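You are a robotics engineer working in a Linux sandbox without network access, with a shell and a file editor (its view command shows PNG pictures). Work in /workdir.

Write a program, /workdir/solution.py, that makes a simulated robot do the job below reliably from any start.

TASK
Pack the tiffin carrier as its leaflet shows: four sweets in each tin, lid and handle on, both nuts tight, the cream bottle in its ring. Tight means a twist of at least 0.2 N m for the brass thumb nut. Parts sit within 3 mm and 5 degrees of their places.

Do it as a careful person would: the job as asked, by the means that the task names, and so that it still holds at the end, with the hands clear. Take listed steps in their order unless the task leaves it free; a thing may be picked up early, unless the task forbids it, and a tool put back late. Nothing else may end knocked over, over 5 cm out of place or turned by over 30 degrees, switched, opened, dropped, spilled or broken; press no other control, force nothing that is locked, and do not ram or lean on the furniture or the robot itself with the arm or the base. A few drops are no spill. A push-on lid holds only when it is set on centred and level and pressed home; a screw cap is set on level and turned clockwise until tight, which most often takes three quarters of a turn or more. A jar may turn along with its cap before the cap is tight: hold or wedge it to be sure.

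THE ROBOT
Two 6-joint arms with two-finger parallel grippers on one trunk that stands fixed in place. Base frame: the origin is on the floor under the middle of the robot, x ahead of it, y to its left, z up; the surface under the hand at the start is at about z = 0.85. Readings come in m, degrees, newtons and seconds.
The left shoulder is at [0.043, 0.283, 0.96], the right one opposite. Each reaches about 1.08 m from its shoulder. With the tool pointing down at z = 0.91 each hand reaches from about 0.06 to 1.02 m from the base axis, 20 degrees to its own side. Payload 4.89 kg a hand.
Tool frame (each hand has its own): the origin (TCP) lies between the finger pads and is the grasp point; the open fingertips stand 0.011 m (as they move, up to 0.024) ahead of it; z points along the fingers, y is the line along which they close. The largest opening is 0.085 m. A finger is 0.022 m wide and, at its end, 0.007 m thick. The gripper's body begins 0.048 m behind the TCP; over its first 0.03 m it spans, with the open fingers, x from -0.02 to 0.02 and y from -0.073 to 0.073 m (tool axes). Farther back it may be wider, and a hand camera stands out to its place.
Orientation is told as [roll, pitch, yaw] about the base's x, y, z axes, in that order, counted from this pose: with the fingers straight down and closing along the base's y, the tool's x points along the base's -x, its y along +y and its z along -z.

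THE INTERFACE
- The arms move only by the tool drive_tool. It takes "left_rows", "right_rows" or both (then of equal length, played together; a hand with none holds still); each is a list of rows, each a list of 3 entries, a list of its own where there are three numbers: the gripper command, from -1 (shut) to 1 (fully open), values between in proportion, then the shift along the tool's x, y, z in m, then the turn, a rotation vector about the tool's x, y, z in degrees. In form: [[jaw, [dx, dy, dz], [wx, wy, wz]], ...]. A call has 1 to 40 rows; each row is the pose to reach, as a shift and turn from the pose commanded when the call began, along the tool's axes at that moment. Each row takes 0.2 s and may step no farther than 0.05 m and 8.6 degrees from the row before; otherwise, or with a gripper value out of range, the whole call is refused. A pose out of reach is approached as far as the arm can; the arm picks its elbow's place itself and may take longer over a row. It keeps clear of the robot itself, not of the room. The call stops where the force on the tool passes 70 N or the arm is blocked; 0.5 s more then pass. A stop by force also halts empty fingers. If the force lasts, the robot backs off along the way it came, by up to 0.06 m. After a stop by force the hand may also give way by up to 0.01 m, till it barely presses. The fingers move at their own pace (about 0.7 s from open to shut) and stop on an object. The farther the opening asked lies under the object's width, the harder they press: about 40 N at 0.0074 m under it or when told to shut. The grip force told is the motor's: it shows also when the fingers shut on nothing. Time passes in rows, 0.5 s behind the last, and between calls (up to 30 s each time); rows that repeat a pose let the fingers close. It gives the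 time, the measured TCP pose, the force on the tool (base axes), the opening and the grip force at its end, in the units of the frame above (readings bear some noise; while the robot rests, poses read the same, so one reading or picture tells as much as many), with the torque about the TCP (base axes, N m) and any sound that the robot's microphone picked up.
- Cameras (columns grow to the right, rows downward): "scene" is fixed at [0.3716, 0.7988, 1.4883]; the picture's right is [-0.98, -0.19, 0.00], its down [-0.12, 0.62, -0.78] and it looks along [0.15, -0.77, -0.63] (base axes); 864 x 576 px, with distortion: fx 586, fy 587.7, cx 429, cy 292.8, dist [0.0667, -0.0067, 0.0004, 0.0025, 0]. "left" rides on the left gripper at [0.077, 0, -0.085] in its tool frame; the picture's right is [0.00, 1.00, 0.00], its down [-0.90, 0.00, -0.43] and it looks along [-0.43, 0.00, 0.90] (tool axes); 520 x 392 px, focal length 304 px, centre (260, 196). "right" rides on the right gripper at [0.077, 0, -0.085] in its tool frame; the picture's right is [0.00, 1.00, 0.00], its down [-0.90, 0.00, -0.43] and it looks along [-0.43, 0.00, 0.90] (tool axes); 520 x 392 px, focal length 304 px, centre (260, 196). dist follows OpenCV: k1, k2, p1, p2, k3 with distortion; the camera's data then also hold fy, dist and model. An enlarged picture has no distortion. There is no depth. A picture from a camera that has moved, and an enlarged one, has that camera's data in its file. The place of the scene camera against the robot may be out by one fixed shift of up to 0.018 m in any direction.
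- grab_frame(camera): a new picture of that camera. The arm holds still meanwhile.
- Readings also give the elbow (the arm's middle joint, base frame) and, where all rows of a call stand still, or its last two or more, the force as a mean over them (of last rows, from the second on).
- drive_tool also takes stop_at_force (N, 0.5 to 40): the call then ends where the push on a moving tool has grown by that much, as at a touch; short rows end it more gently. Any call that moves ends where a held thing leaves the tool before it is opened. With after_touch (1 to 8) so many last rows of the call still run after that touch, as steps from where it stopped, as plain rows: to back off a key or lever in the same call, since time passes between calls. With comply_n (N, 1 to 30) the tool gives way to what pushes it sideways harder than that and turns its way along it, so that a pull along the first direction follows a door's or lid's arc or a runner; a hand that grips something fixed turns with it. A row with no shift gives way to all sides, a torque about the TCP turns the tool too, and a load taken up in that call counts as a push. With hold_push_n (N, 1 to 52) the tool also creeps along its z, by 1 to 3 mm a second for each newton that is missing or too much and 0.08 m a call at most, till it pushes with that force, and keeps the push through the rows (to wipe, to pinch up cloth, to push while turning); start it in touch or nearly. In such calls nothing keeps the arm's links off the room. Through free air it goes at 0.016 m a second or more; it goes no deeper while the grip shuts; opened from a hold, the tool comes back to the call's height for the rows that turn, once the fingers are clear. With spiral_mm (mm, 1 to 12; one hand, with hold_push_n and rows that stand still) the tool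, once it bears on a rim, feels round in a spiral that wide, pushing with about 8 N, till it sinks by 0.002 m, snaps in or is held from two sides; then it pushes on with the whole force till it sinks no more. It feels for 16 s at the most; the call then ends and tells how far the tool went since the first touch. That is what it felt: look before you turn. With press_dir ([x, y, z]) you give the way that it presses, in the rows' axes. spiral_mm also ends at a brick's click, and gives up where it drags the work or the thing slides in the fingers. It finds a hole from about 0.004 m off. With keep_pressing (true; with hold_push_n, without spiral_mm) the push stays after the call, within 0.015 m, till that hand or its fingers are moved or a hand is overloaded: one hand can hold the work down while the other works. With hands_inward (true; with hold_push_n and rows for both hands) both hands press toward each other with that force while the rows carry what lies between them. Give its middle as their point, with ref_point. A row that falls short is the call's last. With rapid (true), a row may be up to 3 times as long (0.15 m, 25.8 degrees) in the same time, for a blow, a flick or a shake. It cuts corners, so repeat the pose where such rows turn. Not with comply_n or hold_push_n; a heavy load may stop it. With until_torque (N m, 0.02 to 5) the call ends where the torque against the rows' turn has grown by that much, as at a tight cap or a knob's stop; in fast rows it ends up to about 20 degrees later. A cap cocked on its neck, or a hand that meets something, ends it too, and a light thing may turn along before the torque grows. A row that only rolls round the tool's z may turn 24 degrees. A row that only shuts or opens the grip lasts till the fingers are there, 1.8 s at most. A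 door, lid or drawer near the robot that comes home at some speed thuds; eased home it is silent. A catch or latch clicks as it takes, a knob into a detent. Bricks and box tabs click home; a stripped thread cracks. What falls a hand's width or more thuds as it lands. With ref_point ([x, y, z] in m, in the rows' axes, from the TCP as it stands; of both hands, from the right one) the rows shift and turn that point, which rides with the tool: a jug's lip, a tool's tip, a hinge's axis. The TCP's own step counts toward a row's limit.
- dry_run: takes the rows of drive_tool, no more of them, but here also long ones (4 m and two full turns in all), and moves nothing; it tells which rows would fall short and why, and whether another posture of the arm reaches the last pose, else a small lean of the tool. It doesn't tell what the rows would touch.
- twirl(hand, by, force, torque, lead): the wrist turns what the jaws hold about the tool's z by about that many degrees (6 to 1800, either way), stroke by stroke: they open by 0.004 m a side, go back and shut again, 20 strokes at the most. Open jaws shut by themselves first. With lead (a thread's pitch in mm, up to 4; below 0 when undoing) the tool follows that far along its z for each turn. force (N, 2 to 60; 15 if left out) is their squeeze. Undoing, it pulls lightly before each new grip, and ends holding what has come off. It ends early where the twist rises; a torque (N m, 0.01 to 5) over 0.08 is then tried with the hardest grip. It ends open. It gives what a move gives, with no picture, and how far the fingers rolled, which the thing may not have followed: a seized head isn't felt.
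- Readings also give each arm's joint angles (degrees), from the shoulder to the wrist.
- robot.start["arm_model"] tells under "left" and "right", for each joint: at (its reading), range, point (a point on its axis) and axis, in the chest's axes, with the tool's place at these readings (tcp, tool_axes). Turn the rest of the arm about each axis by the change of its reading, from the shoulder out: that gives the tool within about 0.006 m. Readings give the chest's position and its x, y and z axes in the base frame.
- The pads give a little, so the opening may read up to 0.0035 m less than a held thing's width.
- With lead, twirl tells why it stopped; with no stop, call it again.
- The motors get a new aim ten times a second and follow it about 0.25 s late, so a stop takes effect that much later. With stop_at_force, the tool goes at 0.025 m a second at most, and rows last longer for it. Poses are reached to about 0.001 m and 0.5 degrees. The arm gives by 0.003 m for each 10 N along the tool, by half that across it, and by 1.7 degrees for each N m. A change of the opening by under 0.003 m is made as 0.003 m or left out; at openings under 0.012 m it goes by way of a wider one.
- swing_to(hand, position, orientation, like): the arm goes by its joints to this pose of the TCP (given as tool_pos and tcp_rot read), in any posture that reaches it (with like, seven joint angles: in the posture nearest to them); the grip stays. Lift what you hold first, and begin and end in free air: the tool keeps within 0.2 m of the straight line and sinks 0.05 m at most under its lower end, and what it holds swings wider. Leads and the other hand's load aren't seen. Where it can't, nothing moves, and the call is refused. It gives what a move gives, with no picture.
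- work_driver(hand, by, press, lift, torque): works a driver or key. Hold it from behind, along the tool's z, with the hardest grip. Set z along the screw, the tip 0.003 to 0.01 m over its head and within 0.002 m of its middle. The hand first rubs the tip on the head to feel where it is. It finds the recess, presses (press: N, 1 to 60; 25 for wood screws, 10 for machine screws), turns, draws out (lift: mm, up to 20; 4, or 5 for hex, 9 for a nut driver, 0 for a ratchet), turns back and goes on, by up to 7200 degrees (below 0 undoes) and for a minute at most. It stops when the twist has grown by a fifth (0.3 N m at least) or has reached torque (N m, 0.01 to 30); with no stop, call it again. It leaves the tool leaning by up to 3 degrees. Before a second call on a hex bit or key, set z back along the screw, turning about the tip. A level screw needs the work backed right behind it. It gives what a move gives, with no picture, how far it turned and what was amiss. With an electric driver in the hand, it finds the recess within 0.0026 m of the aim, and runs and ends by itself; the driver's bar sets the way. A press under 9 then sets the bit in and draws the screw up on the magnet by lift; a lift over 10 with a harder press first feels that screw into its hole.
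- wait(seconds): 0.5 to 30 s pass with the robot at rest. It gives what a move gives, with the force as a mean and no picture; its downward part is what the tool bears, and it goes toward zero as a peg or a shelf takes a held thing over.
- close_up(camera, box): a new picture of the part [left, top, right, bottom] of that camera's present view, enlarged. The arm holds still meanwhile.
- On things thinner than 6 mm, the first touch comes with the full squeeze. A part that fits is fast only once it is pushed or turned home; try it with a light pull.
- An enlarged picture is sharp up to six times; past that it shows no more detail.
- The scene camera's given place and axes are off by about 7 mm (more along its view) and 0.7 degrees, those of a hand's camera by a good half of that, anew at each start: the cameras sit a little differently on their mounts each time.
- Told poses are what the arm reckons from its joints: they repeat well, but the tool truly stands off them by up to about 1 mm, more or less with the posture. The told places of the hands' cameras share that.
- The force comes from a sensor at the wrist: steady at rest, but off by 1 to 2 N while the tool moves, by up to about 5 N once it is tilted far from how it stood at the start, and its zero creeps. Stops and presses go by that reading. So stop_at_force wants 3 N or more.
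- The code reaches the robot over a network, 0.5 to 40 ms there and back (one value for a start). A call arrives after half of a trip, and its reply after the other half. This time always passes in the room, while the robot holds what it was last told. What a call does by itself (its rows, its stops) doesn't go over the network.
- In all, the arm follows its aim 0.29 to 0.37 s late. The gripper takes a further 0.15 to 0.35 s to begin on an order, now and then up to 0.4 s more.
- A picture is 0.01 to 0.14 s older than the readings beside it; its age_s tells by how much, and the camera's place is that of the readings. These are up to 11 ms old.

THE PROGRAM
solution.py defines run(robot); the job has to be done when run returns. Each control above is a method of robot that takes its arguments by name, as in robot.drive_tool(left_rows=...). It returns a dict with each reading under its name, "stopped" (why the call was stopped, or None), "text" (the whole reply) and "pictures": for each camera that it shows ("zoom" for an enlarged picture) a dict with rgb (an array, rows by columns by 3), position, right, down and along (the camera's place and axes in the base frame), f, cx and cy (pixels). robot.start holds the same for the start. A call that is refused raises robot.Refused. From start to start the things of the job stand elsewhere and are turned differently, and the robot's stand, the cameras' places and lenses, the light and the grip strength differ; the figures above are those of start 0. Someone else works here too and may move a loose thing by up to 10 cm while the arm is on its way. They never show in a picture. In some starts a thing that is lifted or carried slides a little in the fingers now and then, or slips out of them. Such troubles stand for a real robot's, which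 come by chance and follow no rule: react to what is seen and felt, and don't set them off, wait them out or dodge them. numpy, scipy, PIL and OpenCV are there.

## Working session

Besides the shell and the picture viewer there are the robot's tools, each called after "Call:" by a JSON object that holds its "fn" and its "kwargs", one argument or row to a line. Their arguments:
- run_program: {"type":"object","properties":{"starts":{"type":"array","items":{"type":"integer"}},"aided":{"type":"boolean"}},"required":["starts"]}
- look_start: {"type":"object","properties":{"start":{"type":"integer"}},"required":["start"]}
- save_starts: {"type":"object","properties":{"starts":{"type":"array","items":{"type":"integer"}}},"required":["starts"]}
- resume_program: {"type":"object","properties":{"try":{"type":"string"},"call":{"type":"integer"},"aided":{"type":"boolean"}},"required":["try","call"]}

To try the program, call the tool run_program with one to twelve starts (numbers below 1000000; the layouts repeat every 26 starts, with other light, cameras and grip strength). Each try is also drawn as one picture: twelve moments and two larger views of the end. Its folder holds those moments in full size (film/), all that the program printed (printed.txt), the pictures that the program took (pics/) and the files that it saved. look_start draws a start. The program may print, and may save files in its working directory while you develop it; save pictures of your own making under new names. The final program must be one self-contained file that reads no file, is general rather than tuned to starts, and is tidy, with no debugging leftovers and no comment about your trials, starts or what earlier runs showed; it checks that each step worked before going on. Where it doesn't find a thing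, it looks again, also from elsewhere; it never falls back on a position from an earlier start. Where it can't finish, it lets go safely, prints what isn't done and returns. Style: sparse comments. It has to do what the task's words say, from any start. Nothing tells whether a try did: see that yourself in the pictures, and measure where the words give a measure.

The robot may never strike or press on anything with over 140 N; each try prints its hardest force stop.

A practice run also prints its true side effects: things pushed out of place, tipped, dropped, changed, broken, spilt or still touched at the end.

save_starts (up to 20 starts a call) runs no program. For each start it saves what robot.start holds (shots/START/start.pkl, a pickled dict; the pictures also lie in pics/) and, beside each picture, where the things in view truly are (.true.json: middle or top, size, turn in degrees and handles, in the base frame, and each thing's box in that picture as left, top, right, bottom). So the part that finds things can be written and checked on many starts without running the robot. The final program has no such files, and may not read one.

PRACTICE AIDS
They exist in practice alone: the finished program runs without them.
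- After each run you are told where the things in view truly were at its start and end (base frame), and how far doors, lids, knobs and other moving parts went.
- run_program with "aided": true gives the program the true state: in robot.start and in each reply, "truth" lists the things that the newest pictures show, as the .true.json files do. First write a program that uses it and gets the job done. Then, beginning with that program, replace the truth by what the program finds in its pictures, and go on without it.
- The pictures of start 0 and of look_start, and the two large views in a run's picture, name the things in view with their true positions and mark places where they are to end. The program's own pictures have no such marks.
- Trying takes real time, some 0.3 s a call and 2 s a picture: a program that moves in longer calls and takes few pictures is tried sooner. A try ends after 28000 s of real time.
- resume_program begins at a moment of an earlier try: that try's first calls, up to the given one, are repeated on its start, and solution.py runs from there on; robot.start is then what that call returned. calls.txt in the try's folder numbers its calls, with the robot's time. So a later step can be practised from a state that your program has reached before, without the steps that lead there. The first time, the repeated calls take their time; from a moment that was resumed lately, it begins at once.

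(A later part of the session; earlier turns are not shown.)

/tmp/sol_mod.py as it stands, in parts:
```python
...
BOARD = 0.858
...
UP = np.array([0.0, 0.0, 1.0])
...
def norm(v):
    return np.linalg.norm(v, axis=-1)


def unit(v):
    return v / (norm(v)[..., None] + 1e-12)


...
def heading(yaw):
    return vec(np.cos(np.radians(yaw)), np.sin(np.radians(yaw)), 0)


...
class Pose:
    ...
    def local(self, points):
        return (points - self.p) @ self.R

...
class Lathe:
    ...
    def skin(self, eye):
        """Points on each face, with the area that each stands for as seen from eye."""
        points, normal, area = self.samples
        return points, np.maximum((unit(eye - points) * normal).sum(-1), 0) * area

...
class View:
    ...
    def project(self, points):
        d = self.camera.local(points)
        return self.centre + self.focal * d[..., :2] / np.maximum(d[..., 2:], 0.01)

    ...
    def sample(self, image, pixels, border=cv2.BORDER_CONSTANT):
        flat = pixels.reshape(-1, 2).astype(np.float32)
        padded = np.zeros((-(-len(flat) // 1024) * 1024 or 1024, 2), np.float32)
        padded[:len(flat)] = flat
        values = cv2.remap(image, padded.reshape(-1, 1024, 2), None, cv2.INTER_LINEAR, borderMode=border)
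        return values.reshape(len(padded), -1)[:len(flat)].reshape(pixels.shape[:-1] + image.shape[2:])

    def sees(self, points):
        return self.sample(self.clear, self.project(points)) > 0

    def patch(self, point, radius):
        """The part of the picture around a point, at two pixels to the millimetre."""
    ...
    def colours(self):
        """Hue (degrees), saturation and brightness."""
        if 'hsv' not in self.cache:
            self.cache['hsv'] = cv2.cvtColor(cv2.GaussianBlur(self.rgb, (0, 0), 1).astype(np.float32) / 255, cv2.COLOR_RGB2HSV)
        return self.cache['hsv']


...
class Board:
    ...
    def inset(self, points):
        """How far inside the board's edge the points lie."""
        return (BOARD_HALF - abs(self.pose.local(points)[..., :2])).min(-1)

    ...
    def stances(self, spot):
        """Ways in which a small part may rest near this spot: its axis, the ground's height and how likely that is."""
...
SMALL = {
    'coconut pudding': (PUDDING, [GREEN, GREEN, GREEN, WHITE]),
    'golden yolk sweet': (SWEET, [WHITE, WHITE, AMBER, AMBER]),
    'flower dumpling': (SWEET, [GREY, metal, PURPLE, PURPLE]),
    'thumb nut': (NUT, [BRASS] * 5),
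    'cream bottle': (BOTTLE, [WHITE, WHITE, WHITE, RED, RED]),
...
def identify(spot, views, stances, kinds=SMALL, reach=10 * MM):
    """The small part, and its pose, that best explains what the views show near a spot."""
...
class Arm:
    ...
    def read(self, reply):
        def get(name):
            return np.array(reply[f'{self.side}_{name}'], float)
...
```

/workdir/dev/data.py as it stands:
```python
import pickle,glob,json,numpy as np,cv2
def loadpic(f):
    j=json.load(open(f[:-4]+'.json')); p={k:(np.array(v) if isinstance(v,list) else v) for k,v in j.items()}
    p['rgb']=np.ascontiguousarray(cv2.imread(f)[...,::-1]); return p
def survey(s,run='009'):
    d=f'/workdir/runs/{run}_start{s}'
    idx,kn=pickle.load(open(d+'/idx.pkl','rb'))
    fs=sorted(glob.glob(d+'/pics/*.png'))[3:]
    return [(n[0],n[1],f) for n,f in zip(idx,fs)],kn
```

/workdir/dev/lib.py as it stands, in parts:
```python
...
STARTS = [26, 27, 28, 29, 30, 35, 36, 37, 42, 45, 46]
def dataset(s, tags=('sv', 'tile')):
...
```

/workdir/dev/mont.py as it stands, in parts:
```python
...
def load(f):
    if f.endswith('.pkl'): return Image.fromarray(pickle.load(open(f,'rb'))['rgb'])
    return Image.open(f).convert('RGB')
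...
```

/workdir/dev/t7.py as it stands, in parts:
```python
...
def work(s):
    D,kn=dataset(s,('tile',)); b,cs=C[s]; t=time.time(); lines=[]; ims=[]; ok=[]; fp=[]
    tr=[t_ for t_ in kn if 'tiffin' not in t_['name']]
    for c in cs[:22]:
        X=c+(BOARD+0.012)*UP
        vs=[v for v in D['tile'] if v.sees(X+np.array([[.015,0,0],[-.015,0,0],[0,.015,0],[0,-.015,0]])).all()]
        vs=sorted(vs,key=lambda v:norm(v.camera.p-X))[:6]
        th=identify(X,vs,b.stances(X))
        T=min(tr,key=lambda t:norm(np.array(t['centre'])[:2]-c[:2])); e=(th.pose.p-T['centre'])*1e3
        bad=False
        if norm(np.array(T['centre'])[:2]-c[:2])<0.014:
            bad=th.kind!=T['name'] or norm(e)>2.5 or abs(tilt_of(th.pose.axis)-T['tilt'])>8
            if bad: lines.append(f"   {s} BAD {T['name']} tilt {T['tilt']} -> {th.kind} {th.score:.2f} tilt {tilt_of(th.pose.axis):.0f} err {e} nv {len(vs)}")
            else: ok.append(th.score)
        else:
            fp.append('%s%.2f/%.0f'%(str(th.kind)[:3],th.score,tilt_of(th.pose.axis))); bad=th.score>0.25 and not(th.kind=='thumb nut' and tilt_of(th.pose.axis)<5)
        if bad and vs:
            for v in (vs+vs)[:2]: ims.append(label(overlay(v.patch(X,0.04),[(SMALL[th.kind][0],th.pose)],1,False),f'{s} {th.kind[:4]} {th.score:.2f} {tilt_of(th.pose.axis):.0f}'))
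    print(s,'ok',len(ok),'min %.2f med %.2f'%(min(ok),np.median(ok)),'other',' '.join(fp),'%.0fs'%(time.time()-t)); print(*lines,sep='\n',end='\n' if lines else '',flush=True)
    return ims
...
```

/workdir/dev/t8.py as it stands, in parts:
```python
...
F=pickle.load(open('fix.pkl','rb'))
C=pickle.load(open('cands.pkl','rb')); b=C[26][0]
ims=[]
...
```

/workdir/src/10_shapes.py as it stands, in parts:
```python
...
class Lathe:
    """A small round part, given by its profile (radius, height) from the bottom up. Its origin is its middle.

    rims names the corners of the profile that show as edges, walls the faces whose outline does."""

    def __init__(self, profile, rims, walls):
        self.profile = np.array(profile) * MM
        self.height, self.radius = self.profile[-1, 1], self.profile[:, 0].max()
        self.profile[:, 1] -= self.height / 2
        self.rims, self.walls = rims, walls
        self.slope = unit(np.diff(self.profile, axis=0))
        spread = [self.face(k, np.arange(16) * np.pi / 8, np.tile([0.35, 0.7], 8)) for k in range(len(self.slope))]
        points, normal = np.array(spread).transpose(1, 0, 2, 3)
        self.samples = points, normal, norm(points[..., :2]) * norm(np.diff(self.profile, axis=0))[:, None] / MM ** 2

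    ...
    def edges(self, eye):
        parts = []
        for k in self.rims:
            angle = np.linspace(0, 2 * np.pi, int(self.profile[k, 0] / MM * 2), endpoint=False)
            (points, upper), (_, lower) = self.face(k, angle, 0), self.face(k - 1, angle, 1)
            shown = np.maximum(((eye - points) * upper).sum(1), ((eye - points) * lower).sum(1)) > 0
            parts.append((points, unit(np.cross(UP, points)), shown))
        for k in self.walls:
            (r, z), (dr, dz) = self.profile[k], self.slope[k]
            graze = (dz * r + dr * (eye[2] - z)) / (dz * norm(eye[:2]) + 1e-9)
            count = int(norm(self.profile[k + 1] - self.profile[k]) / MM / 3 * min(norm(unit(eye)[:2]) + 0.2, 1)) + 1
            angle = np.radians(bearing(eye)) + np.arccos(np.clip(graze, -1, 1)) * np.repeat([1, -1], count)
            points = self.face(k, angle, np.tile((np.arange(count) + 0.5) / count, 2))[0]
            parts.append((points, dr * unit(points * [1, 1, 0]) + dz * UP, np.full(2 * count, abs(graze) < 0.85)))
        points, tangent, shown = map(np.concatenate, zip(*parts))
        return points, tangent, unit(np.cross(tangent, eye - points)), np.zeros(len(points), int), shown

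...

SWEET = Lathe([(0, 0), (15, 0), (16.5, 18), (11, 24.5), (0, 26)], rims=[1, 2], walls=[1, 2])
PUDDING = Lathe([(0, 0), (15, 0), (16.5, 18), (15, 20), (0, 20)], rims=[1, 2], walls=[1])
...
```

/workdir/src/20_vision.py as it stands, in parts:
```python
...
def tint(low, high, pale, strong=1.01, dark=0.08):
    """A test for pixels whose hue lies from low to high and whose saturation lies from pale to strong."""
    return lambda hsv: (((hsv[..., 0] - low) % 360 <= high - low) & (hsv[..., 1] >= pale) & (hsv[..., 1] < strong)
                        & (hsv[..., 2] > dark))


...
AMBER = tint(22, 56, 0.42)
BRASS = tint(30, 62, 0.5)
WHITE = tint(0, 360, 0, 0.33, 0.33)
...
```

View /workdir/pics/m1.png

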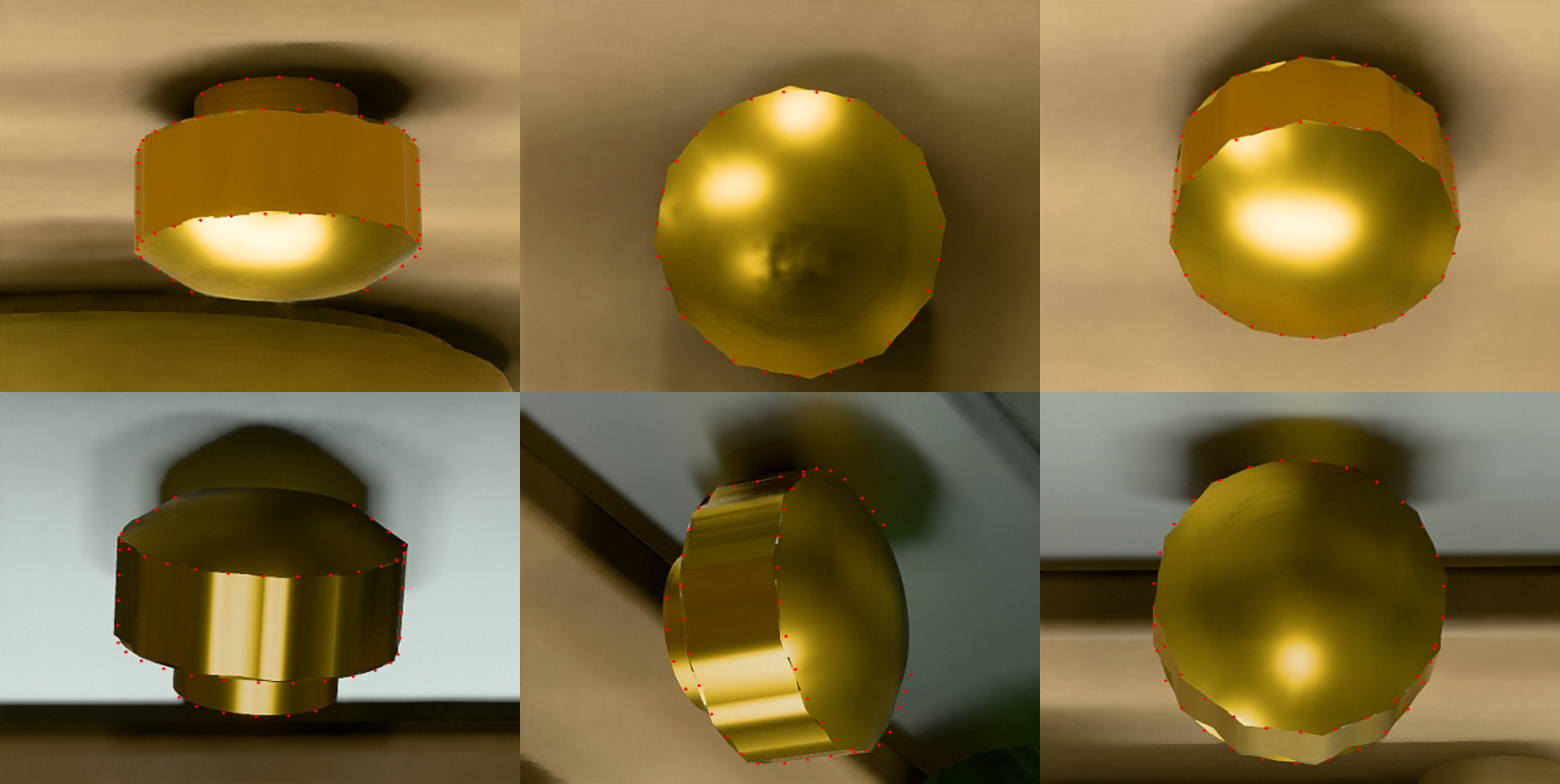

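```bash
cd /workdir/src
python3 - <<'EOF'
s=open('10_shapes.py').read()
s=s.replace('''    rims names the corners of the profile that show as edges, walls the faces whose outline does."""

    def __init__(self, profile, rims, walls):''','''    Of the profile's corners, rims show wherever they are seen and brows only in outline, as do the faces in walls."""

    def __init__(self, profile, rims, brows, walls):''')
s=s.replace("self.rims, self.walls = rims, walls","self.rims, self.brows, self.walls = rims, brows, walls")
s=s.replace("for k in self.rims:","for k in self.rims + self.brows:")
s=s.replace('''            shown = np.maximum(((eye - points) * upper).sum(1), ((eye - points) * lower).sum(1)) > 0
            parts.append((points, unit(np.cross(UP, points)), shown))''','''            above, below = (((eye - points) * normal).sum(1) > 0 for normal in (upper, lower))
            parts.append((points, unit(np.cross(UP, points)), above | below if k in self.rims else above ^ below))''')
i=s.index("SWEET = Lathe")
s=s[:i]+'''SWEET = Lathe([(0, 0), (15, 0), (16.5, 18), (11, 24.5), (0, 26)], rims=[1, 2], brows=[], walls=[1, 2])
PUDDING = Lathe([(0, 0), (15, 0), (16.5, 18), (15, 20), (0, 20)], rims=[1, 2], brows=[], walls=[1])
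NUT = Lathe([(0, 0), (8, 0), (13.4, 5), (13.4, 14.4), (7.5, 18), (0, 19)], rims=[1, 2, 3], brows=[4], walls=[2, 3])
BOTTLE = Lathe([(0, 0), (15, 0), (15, 50), (10.25, 61), (10.25, 72), (0, 72)], rims=[1, 4], brows=[], walls=[1, 3])

'''
open('10_shapes.py','w').write(s)
s=open('20_vision.py').read()
s=s.replace("BRASS = tint(30, 62, 0.5)","BRASS = tint(30, 70, 0.45, dark=0.02)")
open('20_vision.py','w').write(s)
EOF
cd ../dev; sed -i "s/bad=th.score>0.25 and not(th.kind=='thumb nut' and tilt_of(th.pose.axis)<5)/bad=th.score>0.22 and not(th.kind in('thumb nut','cream bottle') and tilt_of(th.pose.axis)<5 and th.score>.5)/" t7.py; python3 t7.py
```

```text
26 ok 12 min 0.33 med 0.46 other thu0.60/0 thu0.26/0 gol0.13/83 cre0.58/0 gol0.19/91 gol0.12/89 thu0.16/0 thu0.07/89 gol0.13/83 gol0.12/86 14s
27 ok 12 min 0.35 med 0.43 other thu0.61/0 cre0.71/0 thu0.55/48 gol0.20/80 gol0.08/85 gol0.22/89 Non0.00/0 gol0.09/84 gol0.12/84 cre0.15/91 16s
28 ok 12 min 0.34 med 0.47 other thu0.59/0 thu0.66/0 cre0.64/0 gol0.08/46 Non0.00/0 gol0.21/81 thu0.04/86 gol0.21/89 gol0.20/89 gol0.14/80 15s
29 ok 12 min 0.38 med 0.45 other thu0.66/0 thu0.61/0 cre0.63/0 thu0.24/0 gol0.09/49 gol0.15/85 gol0.22/90 gol0.21/0 gol0.13/82 gol0.25/91 15s
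30 ok 12 min 0.39 med 0.44 other thu0.57/0 cre0.67/0 thu0.24/50 cre0.08/88 gol0.17/80 gol0.21/88 cre0.16/82 gol0.16/176 cre0.13/90 gol0.23/85 15s
35 ok 12 min 0.36 med 0.44 other thu0.45/0 thu0.27/0 cre0.48/0 gol0.22/89 gol0.16/0 gol0.23/85 thu0.34/49 gol0.16/84 gol0.26/91 thu0.13/0 14s
36 ok 11 min 0.33 med 0.44 other thu0.64/0 thu0.62/0 cre0.57/0 gol0.08/89 gol0.10/84 gol0.19/79 gol0.20/89 thu0.19/87 gol0.24/90 gol0.14/80 14s
   36 BAD golden yolk sweet tilt 21 -> thumb nut 0.45 tilt 0 err [ 1.5  -2.53  0.4 ] nv 2
37 ok 12 min 0.43 med 0.52 other thu0.65/0 thu0.68/0 cre0.79/0 gol0.09/48 gol0.17/84 gol0.25/89 gol0.16/90 gol0.26/89 Non0.00/0 Non0.00/0 15s
42 ok 12 min 0.42 med 0.49 other thu0.66/0 thu0.67/0 gol0.06/48 gol0.12/89 gol0.08/24 thu0.20/0 cre0.81/0 gol0.25/89 gol0.17/86 gol0.23/0 15s
45 ok 12 min 0.39 med 0.44 other thu0.64/0 thu0.66/46 cre0.61/0 gol0.10/26 gol0.13/86 gol0.23/90 gol0.14/89 gol0.25/88 gol0.17/89 Non0.00/0 14s
46 ok 12 min 0.35 med 0.40 other thu0.61/0 thu0.61/0 cre0.77/0 gol0.11/84 gol0.23/90 gol0.21/80 gol0.15/78 gol0.04/51 gol0.08/0 gol0.07/44 14s
```

View /workdir/pics/m1.png

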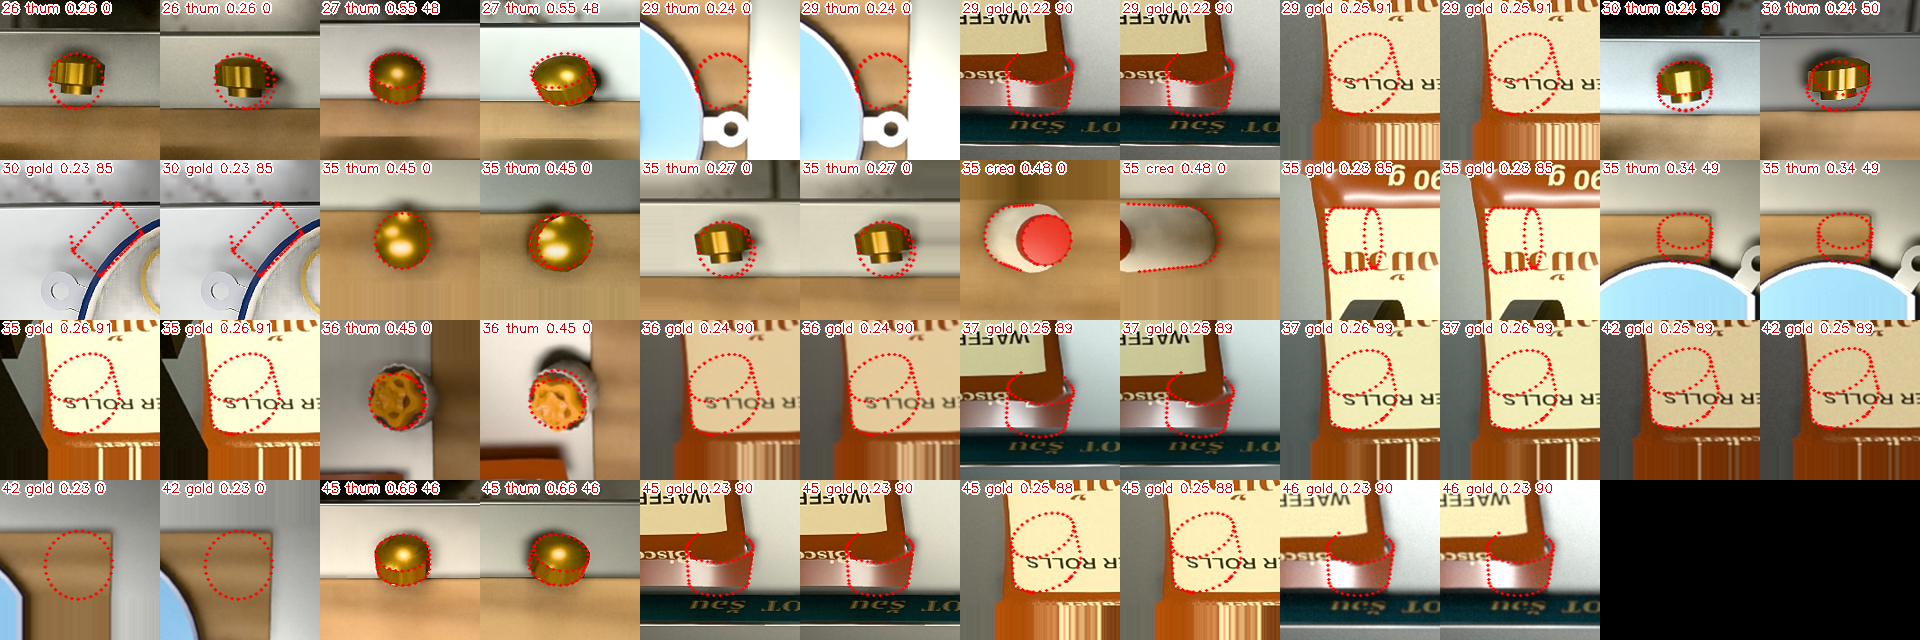

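```bash
cd /workdir/dev; cat > t9.py <<'EOF'
from lib import *
C=pickle.load(open('cands.pkl','rb'))
import collections
out={}
for s in STARTS:
    D,kn=dataset(s,('tile',)); b,cs=C[s]; things=[]
    for c in cs[:16]:
        X=c+(BOARD+0.012)*UP
        vs=sorted([v for v in D['tile'] if v.sees(X+np.array([[.015,0,0],[-.015,0,0],[0,.015,0],[0,-.015,0]])).all()],key=lambda v:norm(v.camera.p-X))[:6]
        tr=[t for t in kn if norm(np.array(t['centre'])[:2]-c[:2])<0.014]
        if tr and tr[0]['name']!='golden yolk sweet': continue
        th=identify(X,vs,b.stances(X),[tr[0]['name']] if tr else ['thumb nut'])
        if th.score>(0.3 if tr else 0.5): things.append((th,vs))
    acc=collections.defaultdict(list)
    for th,vs in things:
        for v in vs:
            p=v.patch(th.pose.p,0.04); hsv=p.colours()
            for k,(pts,area) in enumerate(zip(*SMALL[th.kind][0].skin(th.pose.local(v.camera.p)))):
                m=area>0.3*SMALL[th.kind][0].samples[2][k]
                if m.any(): acc[v.side,th.kind[:4],k].append(p.sample(hsv,p.project(th.pose(pts[m]))))
            ring=np.array([heading(a)*0.032 for a in range(0,360,10)])+[*th.pose.p[:2],BOARD]; ring=ring[(b.inset(ring)>0.005)&p.sees(ring)]
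            if len(ring): acc[v.side,'wood',0].append(p.sample(hsv,p.project(ring)))
    for side in('left','right'):
        line=f'{s}{side[0]}'
        for key in (('wood',0),('gold',1),('gold',3),('thum',2),('thum',3),('thum',4)):
            a=acc.get((side,)+key)
            if a: a=np.vstack(a); q=np.percentile(a,[15,85],axis=0); line+=f' |{key[0][0]}{key[1]} h{q[0,0]:.0f}-{q[1,0]:.0f} s{q[0,1]*100:.0f}-{q[1,1]*100:.0f}'
        print(line)
EOF
python3 t9.py
```

```text
26l |w0 h35-36 s54-69 |g1 h37-39 s35-76 |g3 h36-38 s83-97 |t2 h34-36 s97-99 |t3 h41-44 s81-99 |t4 h41-45 s51-99
26r |w0 h33-35 s51-59 |g1 h35-37 s26-65 |g3 h35-38 s81-97 |t2 h35-37 s92-100 |t3 h39-44 s87-99 |t4 h42-45 s94-99
27l |w0 h36-38 s41-49 |g1 h39-41 s45-75 |g3 h39-41 s86-96 |t2 h38-45 s96-99 |t3 h46-47 s81-99 |t4 h44-47 s49-97
27r |w0 h31-32 s46-54 |g1 h31-34 s34-63 |g3 h31-37 s65-96 |t2 h36-41 s97-99 |t3 h41-44 s80-99 |t4 h42-44 s81-99
28l |w0 h31-33 s47-56 |g1 h34-37 s12-75 |g3 h33-38 s65-99 |t2 h34-38 s87-99 |t3 h42-43 s90-99 |t4 h37-43 s41-95
28r |w0 h34-35 s44-52 |g1 h35-55 s7-55 |g3 h35-39 s74-97 |t2 h36-37 s95-99 |t3 h43-46 s87-99 |t4 h42-46 s67-99
29l |w0 h32-34 s45-51 |g1 h35-37 s55-61 |g3 h34-37 s40-91 |t2 h36-37 s98-100 |t3 h43-44 s84-99 |t4 h43-45 s40-95
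29r |w0 h33-35 s45-52 |g1 h34-37 s29-65 |g3 h34-38 s67-96 |t2 h37-38 s96-99 |t3 h42-45 s74-99 |t4 h41-45 s49-98
30l |w0 h35-37 s35-46 |g1 h39-49 s8-19 |g3 h34-35 s44-61 |t2 h38-40 s95-99 |t3 h45-48 s70-98 |t4 h46-50 s36-94
30r |w0 h31-33 s41-47 |g1 h30-33 s16-41 |g3 h34-38 s66-94 |t2 h36-37 s94-99 |t3 h41-45 s83-98 |t4 h42-45 s65-98
35l |w0 h34-35 s55-62 |g1 h37-43 s15-77 |g3 h34-36 s76-91
35r |w0 h36-38 s43-53 |g1 h38-70 s6-62 |g3 h34-39 s61-93
36l |w0 h34-35 s45-56 |g1 h38-38 s70-85 |g3 h37-39 s89-97 |t2 h36-37 s98-100 |t3 h44-46 s84-99 |t4 h45-53 s37-96
36r |w0 h31-32 s49-59 |g1 h30-34 s30-70 |g3 h32-36 s76-97 |t2 h34-36 s97-100 |t3 h40-43 s88-100 |t4 h39-43 s62-99
37l |w0 h38-40 s43-50 |g1 h40-42 s55-81 |g3 h39-41 s84-97 |t2 h38-39 s98-99 |t3 h46-48 s86-99 |t4 h46-48 s49-97
37r |w0 h37-39 s39-50 |g1 h40-45 s21-57 |g3 h38-41 s78-97 |t2 h38-39 s98-100 |t3 h46-48 s85-99 |t4 h45-48 s59-99
42l |w0 h33-35 s45-61 |g1 h36-38 s55-82 |g3 h36-39 s88-99 |t2 h36-39 s94-98 |t3 h43-45 s92-99 |t4 h43-45 s35-92
42r |w0 h32-34 s47-57 |g1 h33-36 s29-66 |g3 h35-38 s82-97 |t3 h42-45 s86-99 |t4 h39-45 s43-98
45l |w0 h31-32 s50-58 |g1 h34-35 s56-83 |g3 h35-37 s85-94 |t2 h34-38 s96-99 |t3 h41-42 s91-99 |t4 h41-48 s33-99
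45r |w0 h34-35 s47-54 |g1 h34-36 s38-69 |g3 h32-37 s66-94 |t2 h36-42 s97-99 |t3 h43-46 s92-99 |t4 h43-45 s84-99
46l |w0 h34-35 s38-49 |g1 h36-39 s27-77 |g3 h33-39 s28-92 |t2 h37-38 s97-100 |t3 h43-47 s81-98 |t4 h40-46 s38-95
46r |w0 h34-35 s39-45 |g1 h31-37 s40-69 |g3 h34-39 s63-95 |t2 h37-40 s84-99 |t3 h42-47 s62-98 |t4 h44-47 s55-97
```

```bash
cd /workdir; ls; ls dev runs; cat src/00_head.py src/10_shapes.py
```

```text
dev
pics
runs
shots
solution.py
src
start0
dev:
base0.py
cands.pkl
data.py
exp_grip.py
exp_survey.py
fit0.py
fix.pkl
geo2.py
geo3.py
geo_tin.py
large.pkl
lib.py
mont.py
t1.py
t2.py
t3.py
t4.py
t5.py
t6.py
t7.py
t8.py
t9.py

runs:
003_start0
004_start0
005_start0
005_start22
005_start23
005_start8
006_start0
007_start0
008_start0
008_start3
009_start26
009_start27
009_start28
009_start29
009_start30
009_start31
009_start32
009_start33
009_start34
010_start0
011_start26
011_start27
012_start26
013_start27
013_start28
013_start29
013_start30
013_start35
013_start36
013_start37
013_start42
013_start45
013_start46
"""Packs the tiffin carrier: tins, sweets, lid, handle, nuts and bottle, guided by the hand cameras."""
import copy
import itertools

import cv2
import numpy as np
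from scipy.ndimage import gaussian_filter1d, maximum_filter
from scipy.optimize import least_squares
from scipy.spatial.transform import Rotation

MM = 0.001
TABLE = 0.850
BOARD = 0.858
OVER_RODS = 1.07
UP = np.array([0.0, 0.0, 1.0])
DOWN = np.diag([-1.0, 1.0, -1.0])
PICTURE = np.array([520, 392])
CAMERA_AT = np.array([0.077, 0.0, -0.085])
CAMERA_AXES = np.array([[0, -0.90317, -0.42928], [1, 0, 0], [0, -0.42928, 0.90317]])


class Trouble(Exception):
    """A step did not work."""


# ---------------------------------------------------------------- geometry

def vec(*values):
    return np.array(values, float)


def norm(v):
    return np.linalg.norm(v, axis=-1)


def unit(v):
    return v / (norm(v)[..., None] + 1e-12)


def turn(rotvec):
    return Rotation.from_rotvec(rotvec, degrees=True).as_matrix()


def turn_vector(R):
    return Rotation.from_matrix(R).as_rotvec(degrees=True)


def turn_onto(a, b):
    return turn(unit(np.cross(a, b)) * np.degrees(np.arccos(np.clip(a @ b, -1, 1))))


def spin(yaw):
    return turn([0, 0, yaw])


def heading(yaw):
    return vec(np.cos(np.radians(yaw)), np.sin(np.radians(yaw)), 0)


def bearing(v):
    return np.degrees(np.arctan2(v[1], v[0]))


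def wrap(angle, period=360):
    return (angle + period / 2) % period - period / 2


def tilt_of(axis):
    return np.degrees(np.arccos(np.clip(axis[2], -1, 1)))


def lean_of(axis):
    """The rotation vector that tips the vertical onto this axis."""
    return unit(np.cross(UP, axis) + [1e-9, 0, 0]) * tilt_of(axis)


def tool_axes(yaw, lean=(0, 0, 0)):
    return turn(lean) @ spin(yaw) @ DOWN


def yaw_and_lean(R):
    lean = lean_of(-R[:, 2])
    return bearing(-(turn(-lean) @ R)[:, 0]), lean


class Pose:
    def __init__(self, p, R=np.eye(3)):
        self.p, self.R = np.array(p, float), np.array(R, float)

    def __matmul__(self, other):
        return Pose(self.p + self.R @ other.p, self.R @ other.R)

    def __call__(self, points):
        return points @ self.R.T + self.p

    def local(self, points):
        return (points - self.p) @ self.R

    def inverse(self):
        return Pose(-self.p @ self.R, self.R.T)

    def shifted(self, shift):
        return Pose(self.p + shift, self.R)

    def raised(self, height):
        return self.shifted(UP * height)

    def at_height(self, z):
        return self.raised(z - self.p[2])

    def backed(self, distance):
        return self.shifted(-self.R[:, 2] * distance)

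    def gap(self, other):
        return norm(other.p - self.p), norm(turn_vector(self.R.T @ other.R))

    @property
    def axis(self):
        return self.R[:, 2]

    @property
    def yaw(self):
        return bearing(self.R[:, 0])


MOUNT = Pose(CAMERA_AT, CAMERA_AXES)


def correction(six):
    return Pose(six[:3], Rotation.from_rotvec(six[3:]).as_matrix())


# ---------------------------------------------------------------- shapes (millimetres, from each thing's own base)

EDGE_CUES = ('any', 'blue', 'gold', 'steel', 'dark')


def curve(points, tangent, normal, cue, foot=0, radius=0):
    table = np.zeros((len(points), 12))
    table[:, :3], table[:, 3:6], table[:, 6:9] = points * MM, tangent, normal
    table[:, 9:] = EDGE_CUES.index(cue), foot * MM, radius * MM
    return table


def circle(centre, radius, count, cue='any', side=1, foot=0, span=(0, 360)):
    """A level edge; its cue colour lies inside (side 1) or outside (side -1). A wall reaches foot below it."""
    angle = np.radians(span[0] + (np.arange(count) + 0.5) / count * (span[1] - span[0]))
    radial = np.column_stack([np.cos(angle), np.sin(angle), 0 * angle])
    return curve(vec(*centre) + radius * radial, np.cross(UP, radial), side * radial, cue, foot)


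def line(a, b, count, normal, cue='any', radius=0):
    a, b = vec(*a), vec(*b)
    return curve(a + (np.arange(count)[:, None] + 0.5) / count * (b - a), unit(b - a), normal, cue, radius=radius)


def bar(a, b, count, radius, cue='any'):
    return np.vstack([line(a, b, count, (0, 0, 0), cue, side * radius) for side in (1, -1)])


def both_ends(*curves):
    half = np.vstack(curves)
    other = half.copy()
    other[:, [0, 1, 3, 4, 6, 7]] *= -1
    return np.vstack([half, other])


class Outline:
    """The edges of a large part. hides tells which points the part itself covers."""

    def __init__(self, *curves, hides=None):
        self.table, self.hides = np.vstack(curves), hides

    def edges(self, eye):
        points, tangent, normal = self.table[:, :3], self.table[:, 3:6], self.table[:, 6:9]
        cue, foot, radius = self.table[:, 9:].T
        across = unit(np.cross(tangent, eye - points))
        wall_shows = ((eye - points) * normal).sum(1) > 0
        points = points + radius[:, None] * across - (foot * wall_shows)[:, None] * UP
        normal = normal + np.sign(radius)[:, None] * across
        shown = np.ones(len(points), bool) if self.hides is None else ~self.hides(points, eye)
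        return points, tangent, normal, cue.astype(int), shown


def crossing(points, eye, z):
    return points + (eye - points) * ((z - points[:, 2]) / (eye[2] - points[:, 2]))[:, None]


def tin_hides(points, eye):
    at_rim = norm(crossing(points, eye, 48 * MM)[:, :2])
    return (points[:, 2] < 40 * MM) & np.where(points[:, 2] < 20 * MM, at_rim > 57 * MM, at_rim < 64 * MM)


def handle_hides(points, eye):
    at_grip = crossing(points, eye, 50 * MM)
    return (points[:, 2] < 30 * MM) & (abs(at_grip[:, 0]) < 36 * MM) & (abs(at_grip[:, 1]) < 11 * MM)


def lugs(z, radius=9.0):
    return both_ends(circle((75, 0, z), 4, 16), circle((75, 0, z), radius, 16, span=(-120, 120)))


ROD, ROD_TOP = 75 * MM, 175 * MM
SLOTS = [(x, y) for x in (24.5, -24.5) for y in (24.5, -24.5)]
TIN_RIM = np.vstack([circle((0, 0, 46.7), 62.3, 72, 'blue'), circle((0, 0, 46.8), 59.5, 72, 'blue', -1)])
TIN_RINGS = np.vstack([circle((x, y, 13.8), r, 20, 'gold', side, 5) for x, y in SLOTS for r, side in ((18.8, 1), (16.6, -1))])
TIN = Outline(TIN_RIM, TIN_RINGS, lugs(38.2), hides=tin_hides)
LID = Outline(circle((0, 0, 7.8), 62.4, 60, 'blue'), circle((0, 0, 9.7), 59.1, 48, 'dark', -1),
              circle((0, 0, 19.8), 24.9, 28, 'dark'), circle((0, 0, 19.8), 22.5, 28, 'dark', -1), lugs(9.5))
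HANDLE = Outline(lugs(16.2, 9.6), both_ends(line((-68, 8.9, 15.7), (68, 8.9, 15.7), 14, (0, 1, 0))),
                 bar((-29, 0, 51), (29, 0, 51), 8, 7.9), hides=handle_hides)
BOTTLE_RING = np.vstack([circle((0, 92.3, 25.7), 20.2, 24), circle((0, 92.3, 25.7), 16.3, 24)])
FRAME = Outline(both_ends(circle((0, 0, 6), 63, 30, span=(12, 168)), line((63, 11.5, 6), (86, 11.5, 6), 6, (0, 1, 0)),
                          line((63, -11.5, 6), (86, -11.5, 6), 6, (0, -1, 0)), line((86.5, -10, 6), (86.5, 10, 6), 6, (1, 0, 0))),
                BOTTLE_RING)
BOARD_HALF = vec(165, 400) * MM
BOARD_EDGE = Outline(both_ends(line((165, -400, 0), (165, 400, 0), 80, (1, 0, 0), 'gold'),
                               line((-165, 400, 0), (165, 400, 0), 40, (0, 1, 0), 'gold')))


class Lathe:
    """A small round part, given by its profile (radius, height) from the bottom up. Its origin is its middle.

    Of the profile's corners, rims show wherever they are seen and brows only in outline, as do the faces in walls."""

    def __init__(self, profile, rims, brows, walls):
        self.profile = np.array(profile) * MM
        self.height, self.radius = self.profile[-1, 1], self.profile[:, 0].max()
        self.profile[:, 1] -= self.height / 2
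        self.rims, self.brows, self.walls = rims, brows, walls
        self.slope = unit(np.diff(self.profile, axis=0))
        spread = [self.face(k, np.arange(16) * np.pi / 8, np.tile([0.35, 0.7], 8)) for k in range(len(self.slope))]
        points, normal = np.array(spread).transpose(1, 0, 2, 3)
        self.samples = points, normal, norm(points[..., :2]) * norm(np.diff(self.profile, axis=0))[:, None] / MM ** 2

    def face(self, k, angle, share):
        """Points on face k, with their outward normals."""
        r, z = (self.profile[k] + np.outer(share + 0 * angle, self.profile[k + 1] - self.profile[k])).T
        radial = np.column_stack([np.cos(angle), np.sin(angle), 0 * angle])
        return r[:, None] * radial + z[:, None] * UP, self.slope[k, 1] * radial - self.slope[k, 0] * UP

    def edges(self, eye):
        parts = []
        for k in self.rims + self.brows:
            angle = np.linspace(0, 2 * np.pi, int(self.profile[k, 0] / MM * 2), endpoint=False)
            (points, upper), (_, lower) = self.face(k, angle, 0), self.face(k - 1, angle, 1)
            above, below = (((eye - points) * normal).sum(1) > 0 for normal in (upper, lower))
            parts.append((points, unit(np.cross(UP, points)), above | below if k in self.rims else above ^ below))
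        for k in self.walls:
            (r, z), (dr, dz) = self.profile[k], self.slope[k]
            graze = (dz * r + dr * (eye[2] - z)) / (dz * norm(eye[:2]) + 1e-9)
            count = int(norm(self.profile[k + 1] - self.profile[k]) / MM / 3 * min(norm(unit(eye)[:2]) + 0.2, 1)) + 1
            angle = np.radians(bearing(eye)) + np.arccos(np.clip(graze, -1, 1)) * np.repeat([1, -1], count)
            points = self.face(k, angle, np.tile((np.arange(count) + 0.5) / count, 2))[0]
            parts.append((points, dr * unit(points * [1, 1, 0]) + dz * UP, np.full(2 * count, abs(graze) < 0.85)))
        points, tangent, shown = map(np.concatenate, zip(*parts))
        return points, tangent, unit(np.cross(tangent, eye - points)), np.zeros(len(points), int), shown

    def skin(self, eye):
        """Points on each face, with the area that each stands for as seen from eye."""
        points, normal, area = self.samples
        return points, np.maximum((unit(eye - points) * normal).sum(-1), 0) * area

    def depth(self, axis):
        """How far the part reaches below its middle when its axis stands so."""
        return np.max(self.profile[:, 0] * norm(axis[:2]) - self.profile[:, 1] * axis[2])


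SWEET = Lathe([(0, 0), (15, 0), (16.5, 18), (11, 24.5), (0, 26)], rims=[1, 2], brows=[], walls=[1, 2])
PUDDING = Lathe([(0, 0), (15, 0), (16.5, 18), (15, 20), (0, 20)], rims=[1, 2], brows=[], walls=[1])
NUT = Lathe([(0, 0), (8, 0), (13.4, 5), (13.4, 14.4), (7.5, 18), (0, 19)], rims=[1, 2, 3], brows=[4], walls=[2, 3])
BOTTLE = Lathe([(0, 0), (15, 0), (15, 50), (10.25, 61), (10.25, 72), (0, 72)], rims=[1, 4], brows=[], walls=[1, 3])
```

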